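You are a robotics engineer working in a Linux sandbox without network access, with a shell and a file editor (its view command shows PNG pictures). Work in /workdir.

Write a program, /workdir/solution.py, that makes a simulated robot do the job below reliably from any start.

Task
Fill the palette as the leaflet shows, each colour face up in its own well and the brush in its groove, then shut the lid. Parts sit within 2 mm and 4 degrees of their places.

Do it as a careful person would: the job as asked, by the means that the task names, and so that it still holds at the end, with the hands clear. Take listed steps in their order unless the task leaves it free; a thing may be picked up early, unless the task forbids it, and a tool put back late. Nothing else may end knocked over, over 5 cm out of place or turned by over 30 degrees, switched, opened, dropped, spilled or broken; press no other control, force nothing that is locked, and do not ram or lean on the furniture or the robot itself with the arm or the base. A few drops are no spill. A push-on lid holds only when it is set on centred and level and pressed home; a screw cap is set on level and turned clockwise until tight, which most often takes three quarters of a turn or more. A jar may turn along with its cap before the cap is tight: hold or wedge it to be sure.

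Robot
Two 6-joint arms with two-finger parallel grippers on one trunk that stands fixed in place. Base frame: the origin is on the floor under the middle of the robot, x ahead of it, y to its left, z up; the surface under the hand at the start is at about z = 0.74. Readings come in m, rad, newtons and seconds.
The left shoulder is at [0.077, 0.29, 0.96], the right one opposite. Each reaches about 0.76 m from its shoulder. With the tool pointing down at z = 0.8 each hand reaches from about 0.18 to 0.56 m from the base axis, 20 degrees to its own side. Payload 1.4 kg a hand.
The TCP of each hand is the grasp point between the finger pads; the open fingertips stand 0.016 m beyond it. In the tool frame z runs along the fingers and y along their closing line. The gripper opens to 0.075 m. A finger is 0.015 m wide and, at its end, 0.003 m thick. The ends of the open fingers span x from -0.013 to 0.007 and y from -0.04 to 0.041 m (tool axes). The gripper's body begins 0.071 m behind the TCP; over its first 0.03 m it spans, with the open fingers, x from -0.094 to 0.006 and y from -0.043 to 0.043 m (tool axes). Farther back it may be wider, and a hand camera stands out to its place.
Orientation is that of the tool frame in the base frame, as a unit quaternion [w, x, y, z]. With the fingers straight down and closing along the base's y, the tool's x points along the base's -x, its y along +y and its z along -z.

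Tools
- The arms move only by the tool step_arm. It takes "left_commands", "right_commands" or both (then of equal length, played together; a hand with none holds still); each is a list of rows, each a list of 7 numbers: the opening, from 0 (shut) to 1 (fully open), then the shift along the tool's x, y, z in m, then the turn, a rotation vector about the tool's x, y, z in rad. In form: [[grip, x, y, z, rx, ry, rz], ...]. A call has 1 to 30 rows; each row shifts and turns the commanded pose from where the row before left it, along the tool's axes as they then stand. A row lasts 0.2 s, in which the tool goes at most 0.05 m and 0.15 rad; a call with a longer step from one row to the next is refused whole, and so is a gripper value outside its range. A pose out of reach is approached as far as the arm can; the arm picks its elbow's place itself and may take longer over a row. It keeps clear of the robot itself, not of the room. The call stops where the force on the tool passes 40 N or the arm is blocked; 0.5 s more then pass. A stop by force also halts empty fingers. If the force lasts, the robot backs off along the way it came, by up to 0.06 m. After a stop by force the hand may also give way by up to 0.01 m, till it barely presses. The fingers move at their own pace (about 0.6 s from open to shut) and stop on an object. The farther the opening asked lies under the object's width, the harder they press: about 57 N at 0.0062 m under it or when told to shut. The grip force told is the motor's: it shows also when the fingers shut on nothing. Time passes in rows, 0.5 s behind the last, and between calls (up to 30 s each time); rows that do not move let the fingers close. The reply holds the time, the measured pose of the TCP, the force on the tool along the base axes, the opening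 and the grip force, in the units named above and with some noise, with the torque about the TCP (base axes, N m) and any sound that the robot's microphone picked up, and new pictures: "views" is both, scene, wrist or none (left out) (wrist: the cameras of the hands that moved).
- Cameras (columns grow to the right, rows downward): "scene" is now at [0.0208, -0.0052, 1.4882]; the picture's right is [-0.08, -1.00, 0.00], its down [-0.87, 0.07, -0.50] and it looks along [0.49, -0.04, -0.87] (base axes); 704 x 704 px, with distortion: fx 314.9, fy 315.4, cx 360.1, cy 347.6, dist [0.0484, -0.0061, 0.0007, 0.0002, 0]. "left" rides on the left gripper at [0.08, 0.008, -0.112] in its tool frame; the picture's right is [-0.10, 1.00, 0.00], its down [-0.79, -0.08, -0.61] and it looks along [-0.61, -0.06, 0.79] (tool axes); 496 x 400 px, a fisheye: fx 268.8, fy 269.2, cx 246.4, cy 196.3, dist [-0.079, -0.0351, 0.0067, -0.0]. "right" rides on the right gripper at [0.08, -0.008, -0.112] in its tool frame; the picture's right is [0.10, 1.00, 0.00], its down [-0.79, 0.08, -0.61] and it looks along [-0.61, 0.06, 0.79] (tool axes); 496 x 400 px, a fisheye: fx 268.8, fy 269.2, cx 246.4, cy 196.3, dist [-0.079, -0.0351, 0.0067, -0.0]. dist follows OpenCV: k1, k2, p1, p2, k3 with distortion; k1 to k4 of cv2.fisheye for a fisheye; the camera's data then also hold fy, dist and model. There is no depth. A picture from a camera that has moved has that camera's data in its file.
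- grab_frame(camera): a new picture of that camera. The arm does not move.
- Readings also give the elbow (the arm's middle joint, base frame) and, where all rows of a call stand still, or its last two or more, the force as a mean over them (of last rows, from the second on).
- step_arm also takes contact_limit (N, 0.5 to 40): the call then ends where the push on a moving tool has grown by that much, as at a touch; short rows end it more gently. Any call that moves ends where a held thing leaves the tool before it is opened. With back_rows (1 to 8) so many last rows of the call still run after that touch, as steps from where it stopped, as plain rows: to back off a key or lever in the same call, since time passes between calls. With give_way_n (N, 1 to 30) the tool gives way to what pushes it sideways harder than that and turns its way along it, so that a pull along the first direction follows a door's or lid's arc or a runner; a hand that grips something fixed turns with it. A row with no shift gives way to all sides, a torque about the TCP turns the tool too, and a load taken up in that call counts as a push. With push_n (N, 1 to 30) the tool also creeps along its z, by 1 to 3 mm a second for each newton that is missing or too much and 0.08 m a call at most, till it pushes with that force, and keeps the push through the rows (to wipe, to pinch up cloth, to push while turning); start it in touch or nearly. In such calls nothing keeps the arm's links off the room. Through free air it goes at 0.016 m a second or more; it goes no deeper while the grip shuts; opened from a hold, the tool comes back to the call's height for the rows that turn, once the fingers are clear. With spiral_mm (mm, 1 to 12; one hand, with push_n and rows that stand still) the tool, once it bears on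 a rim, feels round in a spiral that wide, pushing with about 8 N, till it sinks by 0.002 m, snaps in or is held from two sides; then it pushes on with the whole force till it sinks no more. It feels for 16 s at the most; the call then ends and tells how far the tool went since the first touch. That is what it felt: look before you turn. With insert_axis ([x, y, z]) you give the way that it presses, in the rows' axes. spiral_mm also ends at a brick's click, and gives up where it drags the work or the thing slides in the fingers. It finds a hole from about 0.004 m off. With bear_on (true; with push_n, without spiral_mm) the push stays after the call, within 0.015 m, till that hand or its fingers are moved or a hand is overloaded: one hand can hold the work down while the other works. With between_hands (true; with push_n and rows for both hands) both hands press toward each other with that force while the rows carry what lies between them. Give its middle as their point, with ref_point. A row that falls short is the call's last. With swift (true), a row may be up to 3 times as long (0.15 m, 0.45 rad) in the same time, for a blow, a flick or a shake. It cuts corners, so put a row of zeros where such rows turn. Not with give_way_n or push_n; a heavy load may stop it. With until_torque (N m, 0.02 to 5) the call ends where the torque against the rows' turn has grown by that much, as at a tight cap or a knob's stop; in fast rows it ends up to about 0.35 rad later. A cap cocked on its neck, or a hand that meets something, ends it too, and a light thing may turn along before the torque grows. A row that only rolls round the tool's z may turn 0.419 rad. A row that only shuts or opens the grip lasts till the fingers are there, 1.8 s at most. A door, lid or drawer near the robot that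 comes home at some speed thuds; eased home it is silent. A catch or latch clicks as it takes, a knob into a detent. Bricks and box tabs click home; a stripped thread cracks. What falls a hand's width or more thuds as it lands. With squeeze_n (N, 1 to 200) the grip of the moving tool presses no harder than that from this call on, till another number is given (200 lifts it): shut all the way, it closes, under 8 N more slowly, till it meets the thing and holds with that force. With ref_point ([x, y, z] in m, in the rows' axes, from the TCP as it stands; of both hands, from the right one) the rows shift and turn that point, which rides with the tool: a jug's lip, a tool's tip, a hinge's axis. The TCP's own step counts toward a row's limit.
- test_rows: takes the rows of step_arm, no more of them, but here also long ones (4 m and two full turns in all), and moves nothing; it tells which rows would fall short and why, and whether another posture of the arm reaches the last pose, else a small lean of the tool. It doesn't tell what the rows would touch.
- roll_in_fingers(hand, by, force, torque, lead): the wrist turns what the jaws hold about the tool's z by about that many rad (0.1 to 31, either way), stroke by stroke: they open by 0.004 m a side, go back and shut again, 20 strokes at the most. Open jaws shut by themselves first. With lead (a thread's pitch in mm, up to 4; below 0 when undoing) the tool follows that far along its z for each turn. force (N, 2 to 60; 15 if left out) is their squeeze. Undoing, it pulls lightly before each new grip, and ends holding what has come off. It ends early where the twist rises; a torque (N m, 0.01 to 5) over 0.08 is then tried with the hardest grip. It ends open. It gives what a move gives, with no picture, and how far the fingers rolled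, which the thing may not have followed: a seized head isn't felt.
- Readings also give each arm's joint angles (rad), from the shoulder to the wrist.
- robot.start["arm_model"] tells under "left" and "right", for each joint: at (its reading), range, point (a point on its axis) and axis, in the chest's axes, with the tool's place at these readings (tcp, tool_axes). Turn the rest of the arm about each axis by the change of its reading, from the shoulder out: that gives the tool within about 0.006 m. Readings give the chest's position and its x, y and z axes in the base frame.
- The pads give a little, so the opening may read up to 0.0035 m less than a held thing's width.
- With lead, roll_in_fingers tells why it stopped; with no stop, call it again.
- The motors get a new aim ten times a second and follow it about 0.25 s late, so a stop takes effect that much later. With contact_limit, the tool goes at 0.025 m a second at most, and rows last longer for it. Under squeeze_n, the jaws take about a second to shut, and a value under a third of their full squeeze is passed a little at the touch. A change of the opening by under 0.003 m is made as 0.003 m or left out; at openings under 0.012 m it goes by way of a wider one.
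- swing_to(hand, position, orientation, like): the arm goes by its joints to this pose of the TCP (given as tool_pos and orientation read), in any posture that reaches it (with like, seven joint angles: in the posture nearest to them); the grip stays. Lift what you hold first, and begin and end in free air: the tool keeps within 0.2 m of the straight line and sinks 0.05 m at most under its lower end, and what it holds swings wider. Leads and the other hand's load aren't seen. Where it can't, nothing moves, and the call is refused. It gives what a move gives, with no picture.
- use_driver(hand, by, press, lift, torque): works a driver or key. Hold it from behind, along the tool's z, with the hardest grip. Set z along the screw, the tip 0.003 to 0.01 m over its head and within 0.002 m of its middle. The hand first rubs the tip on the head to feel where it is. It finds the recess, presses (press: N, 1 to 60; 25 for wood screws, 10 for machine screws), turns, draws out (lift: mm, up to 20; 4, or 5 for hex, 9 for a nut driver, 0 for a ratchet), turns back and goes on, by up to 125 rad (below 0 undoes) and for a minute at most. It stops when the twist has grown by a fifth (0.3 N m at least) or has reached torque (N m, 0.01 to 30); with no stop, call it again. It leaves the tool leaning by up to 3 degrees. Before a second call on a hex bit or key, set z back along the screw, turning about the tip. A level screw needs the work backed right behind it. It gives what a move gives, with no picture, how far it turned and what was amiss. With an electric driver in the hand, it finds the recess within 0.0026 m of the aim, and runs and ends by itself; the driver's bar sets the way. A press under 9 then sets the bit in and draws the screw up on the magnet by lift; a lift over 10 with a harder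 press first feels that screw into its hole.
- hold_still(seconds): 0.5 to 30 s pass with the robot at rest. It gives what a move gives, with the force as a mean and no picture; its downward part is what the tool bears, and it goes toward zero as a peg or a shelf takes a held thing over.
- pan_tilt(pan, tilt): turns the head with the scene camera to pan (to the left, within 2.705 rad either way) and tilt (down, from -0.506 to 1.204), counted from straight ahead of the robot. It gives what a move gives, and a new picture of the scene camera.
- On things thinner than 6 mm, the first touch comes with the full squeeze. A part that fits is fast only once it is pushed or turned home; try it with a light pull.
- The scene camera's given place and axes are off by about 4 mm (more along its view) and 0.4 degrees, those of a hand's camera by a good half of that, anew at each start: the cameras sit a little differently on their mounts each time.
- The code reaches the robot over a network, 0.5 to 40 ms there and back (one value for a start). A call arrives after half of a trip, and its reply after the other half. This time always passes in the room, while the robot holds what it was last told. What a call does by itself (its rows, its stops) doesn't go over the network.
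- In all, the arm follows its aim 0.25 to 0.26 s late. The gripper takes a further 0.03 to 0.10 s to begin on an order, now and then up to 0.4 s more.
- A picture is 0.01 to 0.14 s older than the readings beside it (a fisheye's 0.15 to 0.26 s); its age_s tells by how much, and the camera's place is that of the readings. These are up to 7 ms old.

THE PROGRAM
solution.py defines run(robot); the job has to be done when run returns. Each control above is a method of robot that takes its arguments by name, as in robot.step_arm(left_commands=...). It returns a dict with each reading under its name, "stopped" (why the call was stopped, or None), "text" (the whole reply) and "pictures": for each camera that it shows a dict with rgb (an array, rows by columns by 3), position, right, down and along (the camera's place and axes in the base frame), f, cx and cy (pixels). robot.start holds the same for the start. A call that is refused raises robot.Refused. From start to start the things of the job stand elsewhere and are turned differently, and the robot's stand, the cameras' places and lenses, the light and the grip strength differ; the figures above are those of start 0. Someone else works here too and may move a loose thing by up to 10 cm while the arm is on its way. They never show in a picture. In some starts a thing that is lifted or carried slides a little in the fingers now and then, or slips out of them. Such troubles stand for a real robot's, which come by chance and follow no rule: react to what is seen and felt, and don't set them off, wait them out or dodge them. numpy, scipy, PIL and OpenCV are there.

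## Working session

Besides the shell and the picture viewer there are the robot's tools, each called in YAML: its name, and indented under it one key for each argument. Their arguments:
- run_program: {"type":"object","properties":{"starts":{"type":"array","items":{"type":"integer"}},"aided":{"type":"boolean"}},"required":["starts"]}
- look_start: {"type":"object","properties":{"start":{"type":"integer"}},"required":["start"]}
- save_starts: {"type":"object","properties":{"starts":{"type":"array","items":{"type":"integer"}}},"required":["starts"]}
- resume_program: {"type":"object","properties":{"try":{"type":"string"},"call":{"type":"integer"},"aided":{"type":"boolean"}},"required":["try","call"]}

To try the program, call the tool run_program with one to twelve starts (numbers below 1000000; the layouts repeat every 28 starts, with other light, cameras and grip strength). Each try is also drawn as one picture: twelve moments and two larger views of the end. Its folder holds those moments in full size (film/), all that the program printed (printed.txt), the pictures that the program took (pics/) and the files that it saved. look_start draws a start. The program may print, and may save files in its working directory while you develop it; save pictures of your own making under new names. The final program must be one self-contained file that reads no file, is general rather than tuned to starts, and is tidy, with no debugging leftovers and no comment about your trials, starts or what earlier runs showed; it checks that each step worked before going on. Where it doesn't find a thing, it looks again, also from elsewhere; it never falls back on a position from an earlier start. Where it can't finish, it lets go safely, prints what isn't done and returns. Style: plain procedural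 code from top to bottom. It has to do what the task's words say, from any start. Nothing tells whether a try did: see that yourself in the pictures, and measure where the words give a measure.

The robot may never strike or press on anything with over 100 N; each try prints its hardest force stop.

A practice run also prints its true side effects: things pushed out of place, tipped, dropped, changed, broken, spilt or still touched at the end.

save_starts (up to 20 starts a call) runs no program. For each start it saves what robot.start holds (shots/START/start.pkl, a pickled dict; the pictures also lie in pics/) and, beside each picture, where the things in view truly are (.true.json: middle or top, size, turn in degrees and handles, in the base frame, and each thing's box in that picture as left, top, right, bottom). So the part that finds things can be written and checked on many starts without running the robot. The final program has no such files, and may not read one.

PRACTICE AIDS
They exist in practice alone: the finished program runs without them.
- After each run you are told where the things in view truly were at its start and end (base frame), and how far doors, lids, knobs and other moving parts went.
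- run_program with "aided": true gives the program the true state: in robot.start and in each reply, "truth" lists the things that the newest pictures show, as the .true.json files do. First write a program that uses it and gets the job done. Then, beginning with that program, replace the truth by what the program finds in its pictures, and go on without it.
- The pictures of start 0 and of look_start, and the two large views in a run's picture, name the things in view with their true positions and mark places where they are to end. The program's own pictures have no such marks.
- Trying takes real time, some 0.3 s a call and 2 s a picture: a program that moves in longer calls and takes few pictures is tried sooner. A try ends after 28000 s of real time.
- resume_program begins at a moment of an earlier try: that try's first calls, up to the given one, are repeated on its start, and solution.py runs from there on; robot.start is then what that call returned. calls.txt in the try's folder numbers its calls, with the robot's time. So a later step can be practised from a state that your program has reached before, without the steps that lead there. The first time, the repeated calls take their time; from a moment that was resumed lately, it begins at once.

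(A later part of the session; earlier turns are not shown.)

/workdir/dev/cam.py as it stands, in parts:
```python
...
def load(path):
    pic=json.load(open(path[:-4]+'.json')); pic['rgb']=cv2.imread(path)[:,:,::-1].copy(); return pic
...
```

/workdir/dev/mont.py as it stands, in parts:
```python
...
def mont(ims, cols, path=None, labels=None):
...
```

```bash
cd /workdir && cat src/b_see.py
```

```text
# ---------------------------------------------------------------- cameras

def given_camera(picture):
    axes = np.array([picture["right"], picture["down"], picture["along"]], float).T
    u, _, v = np.linalg.svd(axes)
    return frame(picture["position"], u @ v)


def project(view, points):
    """The pixels at which the view shows these points of the base frame."""
    lens = view.picture
    k = lens["dist"]
    x, y, z = carry(inverse(view.camera), points).T
    if lens.get("model") == "fisheye":
        radius = np.hypot(x, y) + 1e-12
        angle = np.minimum(np.arctan2(radius, z), 1.3)
        scale = angle * np.polyval([k[3], k[2], k[1], k[0], 1], angle ** 2) / radius
        u, v = x * scale, y * scale
    else:
        x, y = x / np.maximum(z, 0.05), y / np.maximum(z, 0.05)
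        r2 = np.minimum(x * x + y * y, 4.0)
        scale = np.polyval([k[4], k[1], k[0], 1], r2)
        u = x * scale + 2 * k[2] * x * y + k[3] * (r2 + 2 * x * x)
        v = y * scale + 2 * k[3] * x * y + k[2] * (r2 + 2 * y * y)
    return np.c_[lens["f"] * u + lens["cx"], lens.get("fy", lens["f"]) * v + lens["cy"]]


def sample(image, pixels):
    pixels = pixels.astype(np.float32)
    return cv2.remap(image, pixels[..., 0], pixels[..., 1], cv2.INTER_LINEAR)


def top_view(view, middle, half, pitch):
    """The picture laid onto the level plane through middle: columns along x, rows along y."""
    xs = middle[0] + np.arange(-half[0], half[0], pitch)
    ys = middle[1] + np.arange(-half[1], half[1], pitch)
    pixels = project(view, box_points(xs, ys, [middle[2]])).reshape(len(ys), len(xs), 2)
    return sample(view.rgb, pixels), (sample(view.free, pixels) > 0.99).astype(np.float32), xs, ys


def table_white(view):
    """The table's colour in this view, taken as the middling hue of its bright part."""
    top, seen, _, _ = top_view(view, (0.42, 0.0, TABLE_Z), (0.24, 0.5), 0.005)
    colours = top[seen > 0]
    level = colours.mean(1)
    plain = np.ptp(colours, axis=1) < 0.35 * level
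    bright = plain & (level >= np.percentile(level[plain], 45))
    unclipped = bright & (colours.max(1) < 250)
    use = unclipped if unclipped.sum() > 0.1 * bright.sum() else bright
    return np.median(colours[use] / level[use, None], 0) * np.median(level[bright])


def head_view(picture):
    rgb = picture["rgb"].astype(np.float32)
    view = SimpleNamespace(picture=picture, camera=given_camera(picture), rgb=rgb,
                           free=np.ones(rgb.shape[:2], np.float32), near=False)
    view.rgb = rgb / table_white(view).astype(np.float32)
    return view


def blank_out(free, view, points, margin):
    """Mark what a convex body with these corners hides."""
    hull = cv2.convexHull(np.round(project(view, points) * 8).astype(np.int32))
    cv2.fillConvexPoly(free, hull, 0, shift=3)
    cv2.polylines(free, [hull], True, 0, 2 * margin, shift=3)


def finger_thickness(back):
    return np.interp(back, [0, 0.02, 0.034, 0.08], [0.0022, 0.006, 0.0105, 0.028])


def finger_rear(back):
    return np.interp(back, [0, 0.02, 0.07, 0.08], [TIP_BACK, -0.0205, -0.075, -0.075])


def finger_points(opening, side, backs):
    """Corners of a finger's sections, so far back from its end, in the tool frame."""
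    return np.vstack([box_points([TIP_FRONT, finger_rear(back)],
                                 side * (opening / 2 + np.array([0, finger_thickness(back)])),
                                 [TIP_END - back]) for back in backs])


def hand_view(hand, picture, opening):
    """A hand camera's picture, placed by its calibrated mount, with the gripper masked."""
    tool = given_camera(picture) @ inverse(hand.given_mount)
    rgb = picture["rgb"].astype(np.float32) / hand.white
    view = SimpleNamespace(picture=picture, camera=tool @ hand.mount, tool=tool, rgb=rgb,
                           opening=opening, near=True)
    rows, columns = np.indices(rgb.shape[:2])
    in_lens = np.hypot(columns - picture["cx"], rows - picture["cy"]) < 0.86 * picture["f"]
    view.free = in_lens.astype(np.float32)
    for side in (-1, 1):
        for backs in ((0, 0.02), (0.02, 0.034), (0.034, 0.055, 0.08)):
            blank_out(view.free, view, carry(tool, finger_points(opening, side, backs)), 1)
    body = box_points([-0.094, 0.008], np.linspace(-0.07, 0.07, 5), [-0.064, -0.13])
    blank_out(view.free, view, carry(tool, body), 2)
    return view


def body_points(shape):
    rim = outline(shape, shape.half)[0] if shape is ROUND else box_points(
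        [-shape.half[0], shape.half[0]], [-shape.half[1], shape.half[1]], [0])
    top = shape.height if shape is BRUSH else 0.0
    return np.vstack([rim + UP * top, rim - UP * shape.height])


# ---------------------------------------------------------------- finding things roughly

def hue_and_saturation(rgb):
    rgb = np.asarray(rgb, np.float32)
    a = rgb[..., 0] - (rgb[..., 1] + rgb[..., 2]) / 2
    b = 0.866 * (rgb[..., 1] - rgb[..., 2])
    return np.degrees(np.arctan2(b, a)), np.hypot(a, b) / (rgb.mean(-1) + 0.02)


def likeness(view, rgb, part):
    """From 0 to 1, how much each pixel looks like the part's colour."""
    hue, saturation = hue_and_saturation(rgb)
    own_hue, own_saturation = hue_and_saturation(part.colour)
    level = rgb.mean(-1) / np.mean(part.colour)
    if part.name == "cream":
        warm = (rgb[..., 0] - rgb[..., 2]) / (rgb.mean(-1) + 0.02)
        return (np.interp(level, [0.55, 0.9], [0, 1]) * np.interp(saturation, [0.3, 0.4], [1, 0])
                * np.interp(warm, [-0.03, 0.08], [0.6, 1]))
    fits = np.interp(abs(wrap(hue - own_hue, 360)), [10, 19], [1, 0])
    fits *= np.interp(saturation / own_saturation, [0.35, 0.6, 1.9, 2.5], [0, 1, 1, 0])
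    if view.near:
        return fits * np.interp(level, [0.12, 0.25], [0, 1])
    return fits * np.interp(level, [0.5, 0.7, 1.35, 1.7], [0.15 * (level.max() > 0), 1, 1, 0])


def stencil_grid(radius, pitch, yaw):
    steps = np.arange(-int(radius / pitch) - 1, int(radius / pitch) + 2) * pitch
    x, y = np.meshgrid(steps, steps)
    return x * np.cos(yaw) + y * np.sin(yaw), y * np.cos(yaw) - x * np.sin(yaw)


def slide(image, stencil):
    return cv2.filter2D(image.astype(np.float32), -1, stencil.astype(np.float32),
                        borderType=cv2.BORDER_CONSTANT)


def spot_part(view, part, middle, half, yaws, skip=None):
    """Best match of the part's shape and colour near middle, as (score, pose)."""
    shape = part.shape
    pitch = 0.0015 if view.near else 0.002
    border = shape.half[0] + 0.01
    top, seen, xs, ys = top_view(view, middle, np.add(half, border), pitch)
    like = likeness(view, top, part) * seen
    allowed = (abs(xs - middle[0]) <= half[0]) & (abs(ys - middle[1]) <= half[1])[:, None]
    if skip is not None:
        allowed &= ~skip(*np.meshgrid(xs, ys))
    best = (0.0, None)
    for yaw in ([0.0] if shape is ROUND else yaws):
        x, y = stencil_grid(np.hypot(*shape.face) + 0.012, pitch, yaw)
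        inside = covers(shape, np.subtract(shape.face, 0.001), x, y)
        around = covers(shape, np.add(shape.face, 0.008), x, y)
        around &= ~covers(shape, np.add(shape.face, 0.002), x, y)
        score = slide(like, inside) / np.maximum(slide(seen, inside), 0.6 * inside.sum())
        score -= slide(like, around) / np.maximum(slide(seen, around), 0.3 * around.sum())
        score = cv2.GaussianBlur(score, (0, 0), 0.7) * allowed
        row, column = np.unravel_index(score.argmax(), score.shape)
        if score[row, column] > best[0]:
            best = (score[row, column], flat_frame(xs[column], ys[row], middle[2], yaw))
    return best


def spot_case(view, parts, middle, half, yaws, free=None):
    """Best correlation with a drawing of the case as it should be now, as (score, pose)."""
    pitch = 0.003
    masked = SimpleNamespace(**{**vars(view), "free": view.free if free is None else free})
    top, seen, xs, ys = top_view(masked, middle, np.add(half, 0.13), pitch)
    top = cv2.split(top * seen[..., None])
    squares = sum(channel ** 2 for channel in top)
    allowed = (abs(xs - middle[0]) <= half[0]) & (abs(ys - middle[1]) <= half[1])[:, None]
    best = (0.0, None)
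    for yaw in yaws:
        x, y = stencil_grid(np.hypot(*CASE_HALF), pitch, yaw)
        area = covers(OBLONG, CASE_HALF, x, y)
        drawing = np.ones(x.shape + (3,)) * CASE_COLOUR
        for part in parts:
            dx, dy = x - part.well[0], y - part.well[1]
            drawing[covers(part.shape, part.shape.well, dx, dy)] = WELL_COLOUR
            if part.placed:
                drawing[covers(part.shape, part.shape.face, dx, dy)] = part.colour
        drawing = cv2.split(cv2.GaussianBlur(drawing, (0, 0), 0.7) * area[..., None])
        count = np.maximum(slide(seen, area), 1)
        shared = 0
        spread_top = slide(squares, area)
        spread_drawing = slide(seen, sum(channel ** 2 for channel in drawing))
        for real, drawn in zip(top, drawing):
            sum_real, sum_drawn = slide(real, area), slide(seen, drawn)
            shared = shared + slide(real, drawn) - sum_real * sum_drawn / count
            spread_top -= sum_real ** 2 / count
            spread_drawing -= sum_drawn ** 2 / count
        score = shared / np.sqrt(np.maximum(spread_top, 1) * np.maximum(spread_drawing, 1))
        score *= allowed * np.minimum(count / (0.45 * area.sum()), 1)
        row, column = np.unravel_index(score.argmax(), score.shape)
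        if score[row, column] > best[0]:
            best = (score[row, column], flat_frame(xs[column], ys[row], middle[2], yaw))
    return best


# ---------------------------------------------------------------- fitting outlines

def edge_set(points, normals, signal, free, weight=1.0, signed=True):
    """Outline points at which the colour, weighed by signal, falls along the normals."""
    return SimpleNamespace(points=points, normals=normals, signal=np.float32(signal), free=free,
                           weight=weight, signed=signed)


def find_edges(view, pose, edges, reach):
    """Look across each outline point for the steepest step.

    Gives the points that the view shows, with the step's pixel, direction and weight.
    """
    points = carry(pose, edges.points)
    normals = edges.normals @ pose[:3, :3].T
    at = project(view, points)
    facing = np.where(abs(edges.normals[:, 2:]) < 1e-6, pose[:3, 2], points - view.camera[:3, 3])
    tangent = unit(project(view, points + 1e-4 * unit(np.cross(facing, normals))) - at)
    across = np.c_[tangent[:, 1], -tangent[:, 0]]
    across *= np.sign(((project(view, points + 1e-4 * normals) - at) * across).sum(1))[:, None]
    steps = np.arange(-reach - 1, reach + 1.01, 0.25)
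    line = at[:, None] + steps[:, None] * across[:, None]
    profile = sum(sample(view.rgb, line + side * tangent[:, None]) for side in (-0.7, 0, 0.7)) / 3
    fall = (profile[:, :-6] - profile[:, 6:]) @ edges.signal
    fall = fall if edges.signed else abs(fall)
    open_line = sample(edges.free, line)[:, 3:-3] > 0.5
    fall = fall * open_line
    steps = steps[3:-3]
    index = np.arange(len(at))
    peak = np.clip(fall.argmax(1), 1, len(steps) - 2)
    before, top, after = (fall[index, peak + shift] for shift in (-1, 0, 1))
    fine = np.clip(0.5 * (before - after) / np.minimum(before - 2 * top + after, -1e-9), -1, 1)
    found = at + (steps[peak] + 0.25 * fine)[:, None] * across
    shown = open_line[:, abs(steps) <= 1].all(1)
    if not shown.any():
        return edges.points[shown], found[shown], across[shown], top[shown]
    strong = np.clip(top / max(np.percentile(top[shown], 75), 0.03) * 2 - 0.4, 0, 1)
    strong *= (top >= before) & (top >= after)
    return edges.points[shown], found[shown], across[shown], (strong * edges.weight)[shown]


def fit_pose(view, pose, edge_sets, reaches, slack=(0.02, 0.02, 0.02, 0.1, 0.1, 0.3)):
    """Move pose until its outlines lie on the picture's edges, as (pose, share that do).

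    edge_sets(pose) lists the outlines. slack is the doubt of the first pose: shifts
    along and turns about its own axes.
    """
    first, stiffness, share = pose, 1 / np.square(slack), 0.0
    for reach in reaches:
        found = [find_edges(view, pose, edges, reach) for edges in edge_sets(pose)]
        points, pixels, across, strength = (np.concatenate(column) for column in zip(*found))
        if np.count_nonzero(strength) < 8:
            return pose, 0.0
        for scale in np.array([0.5, 0.3, 0.2, 0.2]) * reach:
            at = project(view, carry(pose, points))
            miss = ((pixels - at) * across).sum(1)
            slope = np.array([((project(view, carry(pose, points + 1e-5 * axis)) - at) * across).sum(1)
                              for axis in np.eye(3)]).T / 1e-5
            slope = np.c_[slope, np.cross(points, slope)]
            weight = strength / (1 + (miss / scale) ** 2) ** 2 / (0.5 * reach) ** 2 / 0.3
            moved = inverse(first) @ pose
            moved = np.r_[moved[:3, 3], Rotation.from_matrix(moved[:3, :3]).as_rotvec()]
            step = np.linalg.solve(slope.T @ (slope * weight[:, None]) + np.diag(stiffness),
                                   slope.T @ (miss * weight) - stiffness * moved)
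            pose = pose @ frame(step[:3], turn(step[3:]))
        share = np.mean((abs(miss) < 0.8) & (strength > 0))
    return pose, share


def colour_signal(part):
    """Weights of red, green and blue that tell the part's face from all greys."""
    if part.name == "cream":
        return np.array([0.8, 0.3, -0.7])
    return unit(np.array(part.colour) - np.mean(part.colour))


def part_edges(view, part, pose, free, weight=1.0):
    """The part's outlines in its own frame."""
    shape = part.shape
    if shape is not BRUSH:
        return [edge_set(*outline(shape, shape.face, 0.0015), colour_signal(part), free, weight)]
    eye = carry(inverse(pose), view.camera[:3, 3])
    toward = unit(eye * [0, 1, 1])
    beside = np.cross([1, 0, 0], toward)
    radius, reach = shape.face[1], shape.face[0]
    along = np.outer(np.arange(-reach + 0.004, reach - 0.003, 0.002), [1, 0, 0])
    sets = [edge_set(along + side * radius * beside, np.tile(side * beside, (len(along), 1)),
                     colour_signal(part), free, weight) for side in (-1, 1)]
    arc = radius * np.array([np.cos(a) * toward + np.sin(a) * beside for a in np.linspace(-0.5, 0.5, 5)])
    for end in (-1, 1):
        sets.append(edge_set(arc + [end * reach, 0, 0], np.tile([end, 0.0, 0.0], (len(arc), 1)),
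                             (0.1, -0.7, 0.9), free, weight))
    return sets


def fit_part(view, part, pose, reaches, slack=(0.02, 0.02, 0.02, 0.05, 0.05, 0.3)):
    slack = np.array(slack)
    if part.shape is ROUND:
        slack[5] = 1e-4
    if part.shape is BRUSH:
        slack[3] = 1e-4
    return fit_pose(view, pose, lambda now: part_edges(view, part, now, view.free), reaches, slack)


def fit_case(view, parts, pose, reaches, free=None):
    """Fit the empty wells, the case's rim and, less trusted, the parts that are in."""
    free = view.free if free is None else free

    def edge_sets(now):
        beside_parts, sets = free.copy(), []
        for part in parts:
            if part.placed:
                seat = seat_of(part)
                blank_out(beside_parts, view, carry(now @ seat, body_points(part.shape)), 1)
                for edges in part_edges(view, part, now @ seat, free, 0.1):
                    edges.points = carry(seat, edges.points)
                    sets.append(edges)
        for part in parts:
            if not part.placed:
                points, normals = outline(part.shape, part.shape.well)
                sets.append(edge_set(points + [*part.well, 0], normals, (-0.4, -0.3, -0.3), beside_parts))
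        rim = outline(OBLONG, CASE_HALF, 0.005)
        return sets + [edge_set(*rim, (0.7, -0.1, 0.2), beside_parts, 0.4)]

    return fit_pose(view, pose, edge_sets, reaches)


def finger_edges(opening, free):
    """The outlines of the fingers' ends as their camera sees them, in the tool frame."""
    points, normals = [], []
    for side in (-1, 1):
        for back in np.arange(0.002, 0.034, 0.001):
            outer = np.polyval([253.6, -10.04, 0.288, 0.0022], back)
            points.append([TIP_FRONT, side * (opening / 2 + outer), TIP_END - back])
            normals.append([0, side, 0.2])
            if back < 0.02:
                points.append([np.polyval([8.9, -1, TIP_BACK], back), side * opening / 2, TIP_END - back])
                normals.append([0, -side, 0.01])
        for outer in (0.0008, 0.0011, 0.0014):
            points.append([TIP_FRONT, side * (opening / 2 + outer), TIP_END])
            normals.append([0, 0, 1])
    return [edge_set(np.array(points), np.array(normals), (-0.4, -0.3, -0.3), free)]


def fit_mount(hand, view):
    """Where the camera truly sits on the gripper, as (mount, share of the outline that fits)."""
    dark = SimpleNamespace(**{**vars(view), "rgb": np.log(view.rgb + 0.25)})
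    edges = finger_edges(view.opening, np.ones_like(view.free))
    tool, share = fit_pose(dark, view.tool, lambda now: edges, (9, 7, 5, 3, 2, 1.5, 1.5),
                           (0.01, 0.01, 0.01, 0.001, 0.001, 0.001))
    return inverse(tool) @ view.camera, share
```

```bash
cd /workdir && cat dev/base.py dev/kin.py dev/t1.py dev/mont.py; cat solution.py | tail -60
```

```text
import numpy as np, cv2, pickle
from scipy.spatial.transform import Rotation as Rot
def rv(v): return Rot.from_rotvec(v).as_matrix()
def logr(R): return Rot.from_matrix(R).as_rotvec()
def quat(q): return Rot.from_quat([q[1],q[2],q[3],q[0]]).as_matrix()
DOWN=np.diag([-1.,1,-1])
def tool_rot(yaw,lean=0.,roll=0.):
    # yaw: direction in which the fingers lean forward (camera is behind)
    return rv([0,0,yaw])@rv([0,-lean,0])@rv([roll,0,0])@DOWN
class Dev:
    def __init__(s,robot):
        s.r=robot; s.last=robot.start; s.log=[('start',None,robot.start)]
        s.cmd={h:(np.array(robot.start[h+'_tool_pos']),quat(robot.start[h+'_orientation'])) for h in('left','right')}
        s.grip={'left':1.,'right':1.}
    def call(s,name,**k):
        r=getattr(s.r,name)(**k); s.log.append((name,k,r,{h:s.cmd[h] for h in s.cmd}))
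        if 'left_tool_pos' in r: s.last=r
        return r
    def pose(s,h): return np.array(s.last[h+'_tool_pos']),quat(s.last[h+'_orientation'])
    def move(s,h,p,R,grip=None,step=0.04,views='none',rest=0,**k):
        p0,R0=s.cmd[h]; p=np.array(p,float)
        if grip is not None: s.grip[h]=grip
        w=logr(R0.T@R); n=int(max(1,np.ceil(np.linalg.norm(p-p0)/step),np.ceil(np.linalg.norm(w)/0.14)))
        rows=[]
        for i in range(n):
            Ri=R0@rv(w*i/n)
            rows.append([s.grip[h],*(Ri.T@(p-p0)/n),*(w/n)])
        rows+=[[s.grip[h],0,0,0,0,0,0]]*rest
        rows=[[float(x) for x in r] for r in rows]
        s.cmd[h]=(p,R)
        while rows:
            kk=dict(k); kk[h+'_commands']=rows[:30]; rows=rows[30:]
            if not rows and views!='none': kk['views']=views
            r=s.call('step_arm',**kk)
        a,B=s.pose(h)
        print(len(s.log)-1,h,'t',r['time_s'],'cmd',p.round(4),'err mm',((a-p)*1000).round(1),'deg',np.degrees(logr(B@R.T)).round(1),'F',r[h+'_ft_force'],'open',r[h+'_opening'],r['stopped'])
        return r
    def save(s,name='log.pkl'):
        pickle.dump(s.log,open(name,'wb'))
from base import *
J=[0,1,3,4,5,6]
class Arm:
    def __init__(s,start,h):
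        m=start['arm_model'][h]; c=np.array(start['chest position'])
        s.at=np.array(m['at'])[J]; s.rng=np.array(m['range'])[J]; s.pt=np.array(m['point'])[J]+c
        s.ax=np.array(m['axis'])[J]; s.ax/=np.linalg.norm(s.ax,axis=1)[:,None]
        s.tcp=np.array(m['tcp'])+c
        u,_,v=np.linalg.svd(np.array(m['tool_axes']).T); s.R=u@v
    def fk(s,q,jac=False):
        R=np.eye(3); t=np.zeros(3); A=[];P=[]
        for i in range(6):
            A.append(R@s.ax[i]); P.append(R@s.pt[i]+t)
            Ri=cv2.Rodrigues(s.ax[i]*(q[i]-s.at[i]))[0]; t=t+R@(s.pt[i]-Ri@s.pt[i]); R=R@Ri
        p=R@s.tcp+t
        if not jac: return p,R@s.R
        A=np.array(A);P=np.array(P)
        return p,R@s.R,np.vstack([np.cross(A,p-P).T,A.T]),P
    def ik(s,p,R,q=None):
        q=(s.at if q is None else q).copy()
        for _ in range(60):
            a,B,Jm,_=s.fk(q,True); e=np.r_[p-a,cv2.Rodrigues(R@B.T)[0].ravel()]
            if np.abs(e).max()<1e-6: break
            dq=np.linalg.solve(Jm.T@Jm+1e-5*np.eye(6),Jm.T@e); dq*=min(1,0.4/np.abs(dq).max())
            q=np.clip(q+dq,s.rng[:,0],s.rng[:,1])
        return q,np.abs(e).max()<1e-4
import pickle,json,time,sys
exec(open('src/a_head.py').read()+open('src/b_see.py').read())
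np.set_printoptions(suppress=True,linewidth=200)
def parts_(): return [SimpleNamespace(name=n,step=v[0],shape=v[1],well=v[2],colour=v[3],placed=False) for n,v in LEAFLET.items()]
names=['pink','orange','red','purple','green','teal','blue','brown','cream','yellow','brush']
if __name__=='__main__':
  for s in range(28):
    d=pickle.load(open(f'shots/{s}/start.pkl','rb')); t0=time.time()
    t=json.load(open(f'shots/{s}/pics/000_scene.true.json'))['things']; c=t[0]; T=dict(zip(names,[x for x in t if x['name'].endswith((' pan','d brush'))]))
    v=head_view(d['pictures']['scene']); P=parts_()
    sc,pose=spot_case(v,P,(.45,0,.751),(.25,.4),np.radians(np.arange(0,360,5)))
    pose,sh=fit_case(v,P,pose,(3,2,1.5))
    print(s,'case %.2f %.2f'%(sc,sh),((pose[:3,3]-[*c['centre'][:2],.751])*1000).round(),np.degrees(wrap(yaw_of(pose)-np.radians(c['yaw']))).round(1),end=' ')
    for p in P:
        sc,q=spot_part(v,p,(.45,0,TABLE_Z+p.shape.lying),(.22,.55),np.radians(np.arange(0,180,7.5)))
        e=np.linalg.norm(q[:2,3]-T[p.name]['centre'][:2])*1000
        print('%s %.2f%s'%(p.name[:3],sc,'' if e<15 else '!'),end=' ')
    print('%.1fs'%(time.time()-t0))
import cv2, numpy as np, sys
def mont(ims, cols, path=None, labels=None):
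    h=max(i.shape[0] for i in ims); w=max(i.shape[1] for i in ims)
    rows=(len(ims)+cols-1)//cols
    out=np.zeros((rows*h,cols*w,3),np.uint8)
    for k,i in enumerate(ims):
        if i.ndim==2: i=cv2.cvtColor(i,cv2.COLOR_GRAY2BGR)
        y,x=(k//cols)*h,(k%cols)*w
        out[y:y+i.shape[0],x:x+i.shape[1]]=i
        if labels: cv2.putText(out,str(labels[k]),(x+3,y+15),0,0.5,(0,255,255),1)
    if path: cv2.imwrite(path,out)
    return out
import numpy as np, cv2, pickle
from scipy.spatial.transform import Rotation as Rot
def rv(v): return Rot.from_rotvec(v).as_matrix()
def logr(R): return Rot.from_matrix(R).as_rotvec()
def quat(q): return Rot.from_quat([q[1],q[2],q[3],q[0]]).as_matrix()
DOWN=np.diag([-1.,1,-1])
def tool_rot(yaw,lean=0.,roll=0.):
    # yaw: direction in which the fingers lean forward (camera is behind)
    return rv([0,0,yaw])@rv([0,-lean,0])@rv([roll,0,0])@DOWN
class Dev:
    def __init__(s,robot):
        s.r=robot; s.last=robot.start; s.log=[('start',None,robot.start)]
        s.cmd={h:(np.array(robot.start[h+'_tool_pos']),quat(robot.start[h+'_orientation'])) for h in('left','right')}
        s.grip={'left':1.,'right':1.}
    def call(s,name,**k):
        r=getattr(s.r,name)(**k); s.log.append((name,k,r,{h:s.cmd[h] for h in s.cmd}))
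        if 'left_tool_pos' in r: s.last=r
        return r
    def pose(s,h): return np.array(s.last[h+'_tool_pos']),quat(s.last[h+'_orientation'])
    def move(s,h,p,R,grip=None,step=0.04,views='none',rest=0,**k):
        p0,R0=s.cmd[h]; p=np.array(p,float)
        if grip is not None: s.grip[h]=grip
        w=logr(R0.T@R); n=int(max(1,np.ceil(np.linalg.norm(p-p0)/step),np.ceil(np.linalg.norm(w)/0.14)))
        rows=[]
        for i in range(n):
            Ri=R0@rv(w*i/n)
            rows.append([s.grip[h],*(Ri.T@(p-p0)/n),*(w/n)])
        rows+=[[s.grip[h],0,0,0,0,0,0]]*rest
        rows=[[float(x) for x in r] for r in rows]
        s.cmd[h]=(p,R)
        while rows:
            kk=dict(k); kk[h+'_commands']=rows[:30]; rows=rows[30:]
            if not rows and views!='none': kk['views']=views
            r=s.call('step_arm',**kk)
        a,B=s.pose(h)
        print(len(s.log)-1,h,'t',r['time_s'],'cmd',p.round(4),'err mm',((a-p)*1000).round(1),'deg',np.degrees(logr(B@R.T)).round(1),'F',r[h+'_ft_force'],'open',r[h+'_opening'],r['stopped'])
        return r
    def save(s,name='log.pkl'):
        pickle.dump(s.log,open(name,'wb'))
def run(robot):
    d=Dev(robot)
    d.move('left',[0.36,0.15,0.97],tool_rot(0))
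    d.move('right',[0.28,-0.08,0.99],tool_rot(0.8,0.85),rest=2)
    for yaw,g in [(0.8,1),(0.8,0.43),(0.8,0),(0.8-1.57,0.43),(0.8-1.57,0)]:
        d.move('left',np.array([0.38,0.03,0.94]),tool_rot(yaw),grip=g,rest=3)
        d.call('grab_frame',camera='right')
    d.move('left',np.array([0.38,0.03,0.94]),tool_rot(-2.35),grip=.43,rest=3)
    d.call('grab_frame',camera='right')
    d.save()
```

View /workdir/start0/pics/000_scene.png

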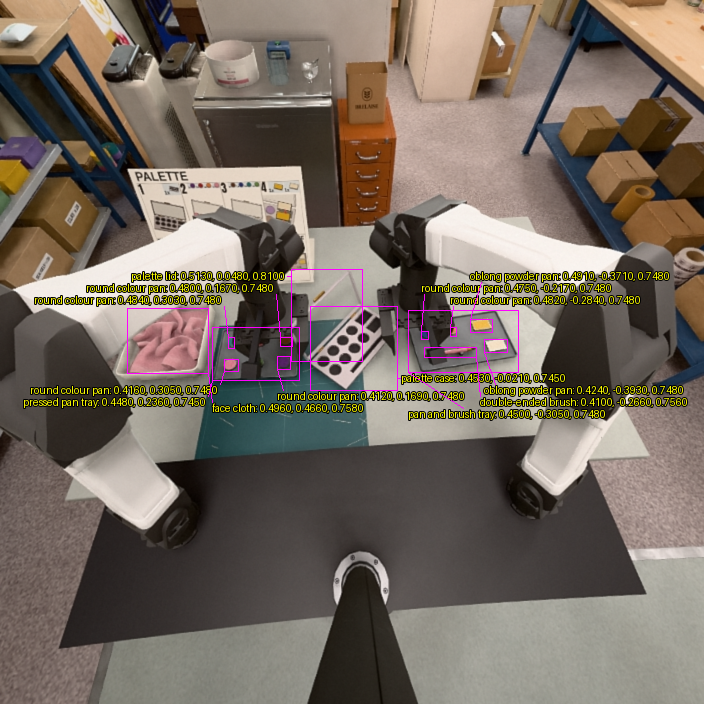

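```bash
cd /workdir && cat dev/reach.py; ls view runs/004_start1 runs/004_start1/pics | head -120; python -c "
import pickle,json
d=pickle.load(open('shots/0/start.pkl','rb'))
print(d.keys()); print(json.dumps(d['arm_model']['left'])); print({k:(v if k!='rgb' else v.shape) for k,v in d['pictures']['left'].items()})
print(open('shots/0/pics/000_scene.true.json').read()[:3500])"
```

```text
from kin import *; import json,sys
np.set_printoptions(suppress=True,linewidth=200)
def box(x,y,z,n=4): return np.array(np.meshgrid(np.linspace(*x,n),np.linspace(*y,n),np.linspace(*z,n))).reshape(3,-1).T
G=np.vstack([box((-.094,.006),(-.05,.05),(-.101,-.071),5),box((.065,.095),(-.02,.02),(-.127,-.097),2),box((-.075,-.013),(-.03,.03),(-.17,-.1),3),box((0,.07),(-.008,.008),(-.14,-.11),3),
  box((-.05,.005),(-.042,.042),(-.07,-.04),3),box((-.025,.005),(-.028,.028),(-.04,-.01),3),box((-.005,.005),(-.02,.02),(-.01,.016),2)])
def clear(P):
    a=np.radians(108); u=np.array([0,-np.cos(a),np.sin(a)]); n=np.array([0,np.sin(a),np.cos(a)])
    Q=P-[0,.063,0]; c=np.c_[Q[:,0],Q@u-.063,Q@n-.004]
    return np.linalg.norm(np.maximum(abs(c)-[.117,.064,.004],0),axis=1).min()
wells={'pink':(-.091,.036,'left'),'orange':(-.051,.036,'right'),'red':(-.011,.036,'left'),'purple':(.029,.036,'left'),'green':(-.091,-.004,'left'),'teal':(-.051,-.004,'left'),'blue':(-.011,-.004,'right'),'brown':(.029,-.004,'left'),'cream':(.083,.036,'right'),'yellow':(.083,-.004,'right'),'brush':(0,-.041,'right')}
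st=pickle.load(open('shots/0/start.pkl','rb')); A={h:Arm(st,h) for h in('left','right')}
def quick(h,p,R):
    sg=1 if h=='left' else -1
    w=p+R@[-.0435,0,-.167]; d=w[:2]-[.06,.3*sg]; az=np.arctan2(d[1],d[0]); r=np.hypot(*d)
    Z=rv([0,0,-az])@R; z=Z[:,2]; lean=np.arctan2(z[0],-z[2])
    a=np.array([r,w[2]])+np.array([[np.cos(lean),-np.sin(lean)],[np.sin(lean),np.cos(lean)]])@[-.04,.0737]-[.02,.96]
    j7=np.arctan2(-Z[1,0],Z[1,1]) if abs(z[1])<.9 else 9
    return np.hypot(*a)<.505 and abs(j7)<1.98
if __name__=='__main__':
  print('   ',list(wells))
  for s in range(28):
    t=json.load(open(f'shots/{s}/pics/000_scene.true.json'))['things']; c=[x for x in t if x['name']=='palette case'][0]
    O=np.array([*c['centre'][:2],.751]); W=rv([0,0,np.radians(c['yaw'])]); out=[]
    for k,(x,y,h) in wells.items():
        best=None
        for lean in range(0,50,5):
            for yaw in range(0,360,180 if k=='brush' else 90 if k in('cream','yellow') else 10):
                R=tool_rot(np.radians(yaw),np.radians(lean)); p=np.array([x,y,0])-R@[0,0,.016]
                if clear(G@R.T+p)>.008 and quick(h,O+W@p,W@R): best=lean;break
            if best is not None: break
        out.append('--' if best is None else '%2d'%best)
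    print('%2d'%s,c['centre'][:2],c['yaw'],'\t',' '.join(out))
runs/004_start1:
calls.txt
film
film.png
log.pkl
pics
printed.txt
solution.py

runs/004_start1/pics:
000_left.json
000_left.png
000_right.json
000_right.png
000_scene.json
000_scene.png
007_scene.json
007_scene.png
008_left.json
008_left.png
009_left.json
009_left.png
010_left.json
010_left.png
010_scene.json
010_scene.png
011_left.json
011_left.png
012_left.json
012_left.png
016_right.json
016_right.png
017_right.json
017_right.png
018_right.json
018_right.png
021_right.json
021_right.png
022_right.json
022_right.png
022_scene.json
022_scene.png
023_right.json
023_right.png
024_right.json
024_right.png
026_left.json
026_left.png
028_left.json
028_left.png
029_left.json
029_left.png
029_scene.json
029_scene.png

view:
a.png
b.png
m0.png
m1.png
dict_keys(['stopped', 'text', 'time_s', 'left_tool_pos', 'left_orientation', 'left_ft_force', 'left_ft_torque', 'left_opening', 'left_gripper_force', 'left_joint angles', 'left_elbow', 'right_tool_pos', 'right_orientation', 'right_ft_force', 'right_ft_torque', 'right_opening', 'right_gripper_force', 'right_joint angles', 'right_elbow', 'chest position', 'chest axes', 'head pan, tilt', 'pictures', 'arm_model'])
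{"at": [0.53494, 0.26337, 0.0, 1.61268, 1.25681, 1.56399, 0.53459], "range": [[-2.58309, 3.01942], [-1.53589, 2.05949], [0.0, 0.0], [0.03491, 3.05433], [-1.53589, 1.53589], [0.03491, 3.10669], [-2.05949, 2.05949]], "point": [[0.06, 0.3, -0.0409], [0.0772, 0.2898, 0.0], [0.0772, 0.2898, 0.0], [0.1363, 0.2548, 0.2549], [0.3529, 0.1264, 0.2385], [0.3874, 0.106, 0.1648], [0.3536, 0.1258, 0.1292]], "axis": [[0.0, 0.0, -1.0], [0.5097, 0.8603, 0.0], [0.0, 0.0, 0.0], [0.5097, 0.8603, 0.0], [0.5097, 0.8603, 0.0], [0.8603, -0.5097, 0.0087], [-0.004, 0.0103, 0.9999]], "slides": [false, false, false, false, false, false, false], "tcp": [0.3101, 0.1244, -0.002], "tool_axes": [[-1.0, 0.0002, -0.004], [0.0003, 0.9999, -0.0103], [0.004, -0.0103, -0.9999]]}
{'position': array([0.2308, 0.1336, 1.0702]), 'right': array([ 0.0971,  0.9953, -0.0098]), 'down': array([ 0.785 , -0.0705,  0.6156]), 'along': array([ 0.6119, -0.0675, -0.788 ]), 'f': 268.8, 'cx': 246.4, 'cy': 196.3, 'fy': 269.2, 'dist': array([-0.079 , -0.0351,  0.0067, -0.    ]), 'model': 'fisheye', 'age_s': 0.243, 'rgb': (400, 496, 3)}
{"time_s": 0.0, "things": [{"name": "palette case", "centre": [0.453, -0.021, 0.745], "size": [0.232, 0.12, 0.011], "yaw": -41.0, "tilt": 0, "foot_top_z": [0.74, 0.751], "box": [310, 306, 397, 390]}, {"name": "round colour pan", "centre": [0.416, 0.305, 0.748], "size": [0.032, 0.032, 0.008], "yaw": -92.0, "tilt": 0, "foot_top_z": [0.744, 0.751], "box": [224, 359, 238, 371]}, {"name": "round colour pan", "centre": [0.482, -0.284, 0.748], "size": [0.032, 0.032, 0.008], "yaw": -84.0, "tilt": 0, "foot_top_z": [0.744, 0.751], "box": [450, 327, 456, 336]}, {"name": "round colour pan", "centre": [0.482, 0.235, 0.748], "size": [0.032, 0.032, 0.008], "yaw": -92.0, "tilt": 0, "foot_top_z": [0.744, 0.751]}, {"name":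 "round colour pan", "centre": [0.412, 0.169, 0.748], "size": [0.032, 0.032, 0.008], "yaw": -92.0, "tilt": 0, "foot_top_z": [0.744, 0.751], "box": [277, 356, 290, 369]}, {"name": "round colour pan", "centre": [0.414, 0.237, 0.748], "size": [0.032, 0.032, 0.008], "yaw": -92.0, "tilt": 0, "foot_top_z": [0.744, 0.751]}, {"name": "round colour pan", "centre": [0.484, 0.303, 0.748], "size": [0.032, 0.032, 0.008], "yaw": -92.0, "tilt": 0, "foot_top_z": [0.744, 0.751], "box": [228, 337, 234, 348]}, {"name": "round colour pan", "centre": [0.475, -0.217, 0.748], "size": [0.032, 0.032, 0.008], "yaw": -84.0, "tilt": 0, "foot_top_z": [0.744, 0.751], "box": [421, 331, 428, 339]}, {"name": "round colour pan", "centre": [0.48, 0.167, 0.748], "size": [0.032, 0.032, 0.008], "yaw": -92.0, "tilt": 0, "foot_top_z": [0.744, 0.751], "box": [280, 337, 292, 346]}, {"name": "oblong powder pan", "centre": [0.424, -0.393, 0.748], "size": [0.048, 0.03, 0.008], "yaw": -84.0, "tilt": 0, "foot_top_z": [0.744, 0.751], "box": [484, 339, 507, 352]}, {"name": "oblong powder pan", "centre": [0.491, -0.371, 0.748], "size": [0.048, 0.03, 0.008], "yaw": -84.0, "tilt": 0, "foot_top_z": [0.744, 0.751], "box": [470, 319, 492, 332]}, {"name": "double-ended brush", "centre": [0.41, -0.266, 0.756], "size": [0.14, 0.01, 0.01], "yaw": -84.0, "tilt": 15, "foot_top_z": [0.75, 0.762], "box": [424, 347, 476, 357]}, {"name": "palette lid", "centre": [0.513, 0.048, 0.81], "handles": [[0.526, 0.063, 0.868]], "moves": "turns", "axis": [-0.75, 0.66, 0.0], "pivot": [0.495, 0.027, 0.751], "now": 108.7, "shut_open": [0.0, 108.0], "box": [291, 269, 362, 361]}, {"name": "pressed pan tray", "centre": [0.448, 0.236, 0.745], "size": [0.21, 0.15, 0.011], "yaw": -92.0, "tilt": 0, "foot_top_z": [0.74, 0.751], "box": [212, 327, 299, 380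]}, {"name": "pan and brush tray", "centre": [0.45, -0.305, 0.748], "size": [0.26, 0.15, 0.016], "yaw": -84.0, "tilt": 0, "foot_top_z": [0.74, 0.756], "box": [408, 310, 518, 372]}, {"name": "face cloth", "centre": [0.496, 0.466, 0.758], "corners": [[0.594, 0.554, 0.756], [0.405, 0.555, 0.747], [0.396, 0.403, 0.747], [0.594, 0.376, 0.751]], "top_z": 0.788, "own_corners": [[0.594, 0.554, 0.756], [0.405, 0.555, 0.747], [0.396, 0.403, 0.747], [0.594, 0.376, 0.751]], "lies_open": 0.39, "box": [127, 308, 208, 373]}]}
```

```bash
cd /workdir && python -c "
import sys; sys.path.insert(0,'dev')
from mont import *
import glob
fs=['008_left','009_left','010_left','011_left','012_left','016_right','017_right','018_right','021_right','022_right','023_right','024_right']
mont([cv2.imread(f'runs/004_start1/pics/{f}.png') for f in fs],4,'view/a.png',fs)
"; cat runs/004_start1/printed.txt | cut -c1-200; cat dev/e2.py
```

```text
<class 'list'>
1 left t 0.8 cmd [0.3105 0.1223 0.9569] err mm [0.  0.1 0. ] deg [0. 0. 0.] F [-0.9, 0.4, 0.1] open 0.0751 None
time_s: 0.8
left_tool_pos: [0.3105, 0.1224, 0.9569]
left_orientation: [0.0, -0.001, 1.0, -0.003]
left_ft_force: [-0.9, 0.4, 0.1]
left_mean force: [0.02, -0.25, -0.21]
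left_ft_torque: [0.0, 0.01, -0.03]
left_opening: 0.0751
left_gripper_force: 0.1
left_joint angles: [0.539, 0.274, 0.0, 1.604, 1.26, 1.566, 0.541]
left_elbow: [0.1378, 0.2529, 1.214]
right_tool_pos: [0.3165, -0.1092, 0.9562]
right_orientation: [0.004, -0.001, 1.0, -0.001]
right_ft_force: [0.9, -0.1, -0.2]
right_mean force: [-0.01, -0.04, 0.17]
right_ft_torque: [0.02, 0.0, 0.01]
right_opening: 0.0751
right_gripper_force: 0.0
right_joint angles: [0.569, 0.319, 0.0, 1.546, 1.271, 1.576, 0.565]
right_elbow: [0.147, -0.2451, 1.2109]
left joints allow a turn about the tool's z of: [2.793, -1.571]
chest position: [0.0001, -0.0, 0.9598]
chest axes: [[1.0, 0.0, 0.0], [0.0, 1.0, 0.0], [0.0, 0.0, 1.0]]
head pan, tilt: [-0.113, 1.052]
2 left t 2.1 cmd [0.3105 0.1223 0.9569] err mm [0.  0.1 0. ] deg [0. 0. 0.] F [-0.5, 0.1, -0.6] open 0.0751 None
3 left t 3.4 cmd [0.3105 0.1223 0.9569] err mm [0.  0.1 0. ] deg [0. 0. 0.] F [-0.4, -0.5, 0.5] open 0.0751 None
4 right t 5.6 cmd [ 0.25 -0.42  0.96] err mm [-1.4 -0.9 -0.6] deg [-0.7  0.3  0.2] F [-4.0, 1.6, -2.1] open 0.0751 None
5 left t 8.3 cmd [0.25 0.5  0.96] err mm [ 0.8  1.7 -1.7] deg [0.8 0.3 0. ] F [3.0, 2.8, 0.9] open 0.0751 None
time_s: 9.4
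left_tool_pos: [0.2504, 0.5018, 0.9581]
left_orientation: [-0.003, -0.001, 1.0, 0.006]
left_ft_force: [-0.4, 0.0, 0.4]
left_ft_torque: [0.05, 0.0, 0.0]
left_opening: 0.0751
left_gripper_force: 0.1
left_joint angles: [-0.705, 0.143, 0.0, 1.761, 1.234, 1.583, -0.703]
left_elbow: [0.1042, 0.3369, 1.2209]
right_tool_pos: [0.2488, -0.4212, 0.9595]
right_orientation: [-0.002, -0.001, 1.0, -0.006]
right_ft_force: [-0.4, -0.4, -0.2]
right_ft_torque: [-0.01, 0.05, -0.02]
right_opening: 0.0751
right_gripper_force: 0.1
right_joint angles: [-0.473, -0.035, 0.0, 1.943, 1.23, 1.583, -0.475]
right_elbow: [0.0691, -0.305, 1.2241]
chest position: [0.0001, -0.0, 0.9598]
chest axes: [[1.0, 0.0, 0.0], [0.0, 1.0, 0.0], [0.0, 0.0, 1.0]]
head pan, tilt: [-0.002, 0.902]
7 left t 12.1 cmd [0.45 0.24 0.9 ] err mm [ 0.2 -1.5  2.6] deg [-0.2 -0.5 -0.1] F [-2.6, 0.6, -0.3] open 0.0751 None
8 left t 13.7 cmd [0.42  0.235 0.82 ] err mm [-2.9  1.1 -1.5] deg [-0.1  0.6  0. ] F [1.1, 0.3, -0.3] open 0.0751 None
9 left t 14.8 cmd [0.42  0.235 0.78 ] err mm [-0.1  0.4  3.3] deg [-0.2 -0.2  0. ] F [-0.6, 0.4, -0.4] open 0.0751 None
10 left t 16.4 cmd [0.42  0.235 0.78 ] err mm [-0.8  1.3  1.4] deg [-0.1 -0.1  0.1] F [0.7, 1.0, -0.4] open 0.0342 None
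11 left t 17.9 cmd [0.42  0.235 0.78 ] err mm [-0.8  1.1  1.3] deg [-0.1 -0.1  0.1] F [0.0, 0.5, 0.1] open 0.0 None
12 left t 19.2 cmd [0.42  0.235 0.92 ] err mm [-0.4  0.1 -2.2] deg [ 0.   0.3 -0.1] F [-2.1, 0.7, -2.6] open 0.0751 None
13 left t 21.4 cmd [0.25 0.5  0.96] err mm [-0.3  1.8 -1.3] deg [0.9 0.2 0.1] F [-3.7, -4.0, -2.6] open 0.0751 None
14 right t 23.5 cmd [ 0.43 -0.3   0.9 ] err mm [-0.7 -1.3  0.7] deg [-0.3 -0.5  0.2] F [-2.4, -0.7, -0.3] open 0.0751 None
15 right t 25.0 cmd [ 0.44 -0.27  0.8 ] err mm [-0.7 -1.8  2.3] deg [-0.2 -0.3  0.2] F [0.1, 0.7, 0.6] open 0.0751 None
16 right t 26.5 cmd [ 0.44 -0.36  0.8 ] err mm [-1.5 -1.8  2.6] deg [-0.5 -0.5  0. ] F [-1.3, 0.5, 0.7] open 0.0751 None
17 right t 27.9 cmd [ 0.4  -0.3   0.92] err mm [-0.8 -1.6 -2.5] deg [-0.2  0.5  0.2] F [2.2, -0.1, -1.8] open 0.0751 None
18 right t 30.4 cmd [ 0.4  -0.02  0.9 ] err mm [-0.5 -0.1  0.1] deg [ 0.3 -0.2  0.3] F [-2.3, -0.7, -1.0] open 0.0751 None
19 right t 32.1 cmd [ 0.43 -0.02  0.8 ] err mm [ 1.2 -1.2 -3.6] deg [-0.   0.4 -0.4] F [1.6, 0.8, -1.0] open 0.0751 None
20 right t 33.5 cmd [ 0.44  -0.05   0.775] err mm [-1.8  3.5 -1.9] deg [0.1 0.8 0.5] F [0.3, 1.0, 1.5] open 0.0751 None
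21 right t 35.0 cmd [ 0.35 -0.05  0.8 ] err mm [-0.8 -1.1 -2.1] deg [-0.4  0.6  0.2] F [1.3, 0.7, -0.3] open 0.0751 None
22 right t 37.0 cmd [ 0.33 -0.1   0.95] err mm [-3.   0.3  2.1] deg [ 0.  -0.1  0.2] F [-1.0, 0.1, -2.6] open 0.0751 None
23 left t 39.7 cmd [0.5  0.28 0.93] err mm [0.6 1.9 0.4] deg [ 0.1 -0.  -0.5] F [-0.3, 0.2, 0.3] open 0.0751 None
24 left t 41.2 cmd [0.58 0.2  0.9 ] err mm [-0.1  1.6  1.6] deg [ 0.1 -0.4 -0.5] F [-2.6, 0.6, -0.1] open 0.0751 None
25 left t 44.7 cmd [0.3  0.1  0.93] err mm [ 1.4  1.2 -2.4] deg [-0.2 -0.   0.1] F [1.0, 0.4, 0.5] open 0.0751 None
def run(robot):
    d=Dev(robot)
    d.move('right',[0.25,-0.42,0.96],tool_rot(0))
    d.move('left',[0.33,0.05,1.0],tool_rot(-0.9,0.7))
    d.call('pan_tilt',pan=0.,tilt=1.0)
    for k,g in [(0,1),(1.57,1),(1.57,0.43),(-1.57,0.43)]:
        R=tool_rot(-0.9,1.4)@rv([0,0,k])
        if k<0: d.move('left',[0.36,-0.08,1.12],tool_rot(-0.9,1.4))
        d.move('left',[0.36,-0.08,1.12],R,grip=g,views='scene',rest=3)
    d.move('left',[0.36,-0.08,1.12],tool_rot(-0.9,1.4))
    d.move('left',[0.36,0.05,0.95],tool_rot(-0.7,0))
    R=tool_rot(-0.7,0.2); p=np.array([0.40,0.0,0.80])
    d.move('left',p,R,views='wrist',rest=2)
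    for i in range(3): d.move('left',p,R,rest=1,views='wrist')
    u=np.array([np.cos(-.72),np.sin(-.72),0]); v=np.cross([0,0,1],u); w=np.array([0,0,1.])
    for ax in (u,v,w):
        for st in [1]*4+[-1]*8+[1]*4:
            p=p+ax*st*0.0012
            d.move('left',p,R,rest=1,views='wrist')
    d.move('left',[0.36,0.05,0.95],tool_rot(-0.7,0))
    d.save()
```

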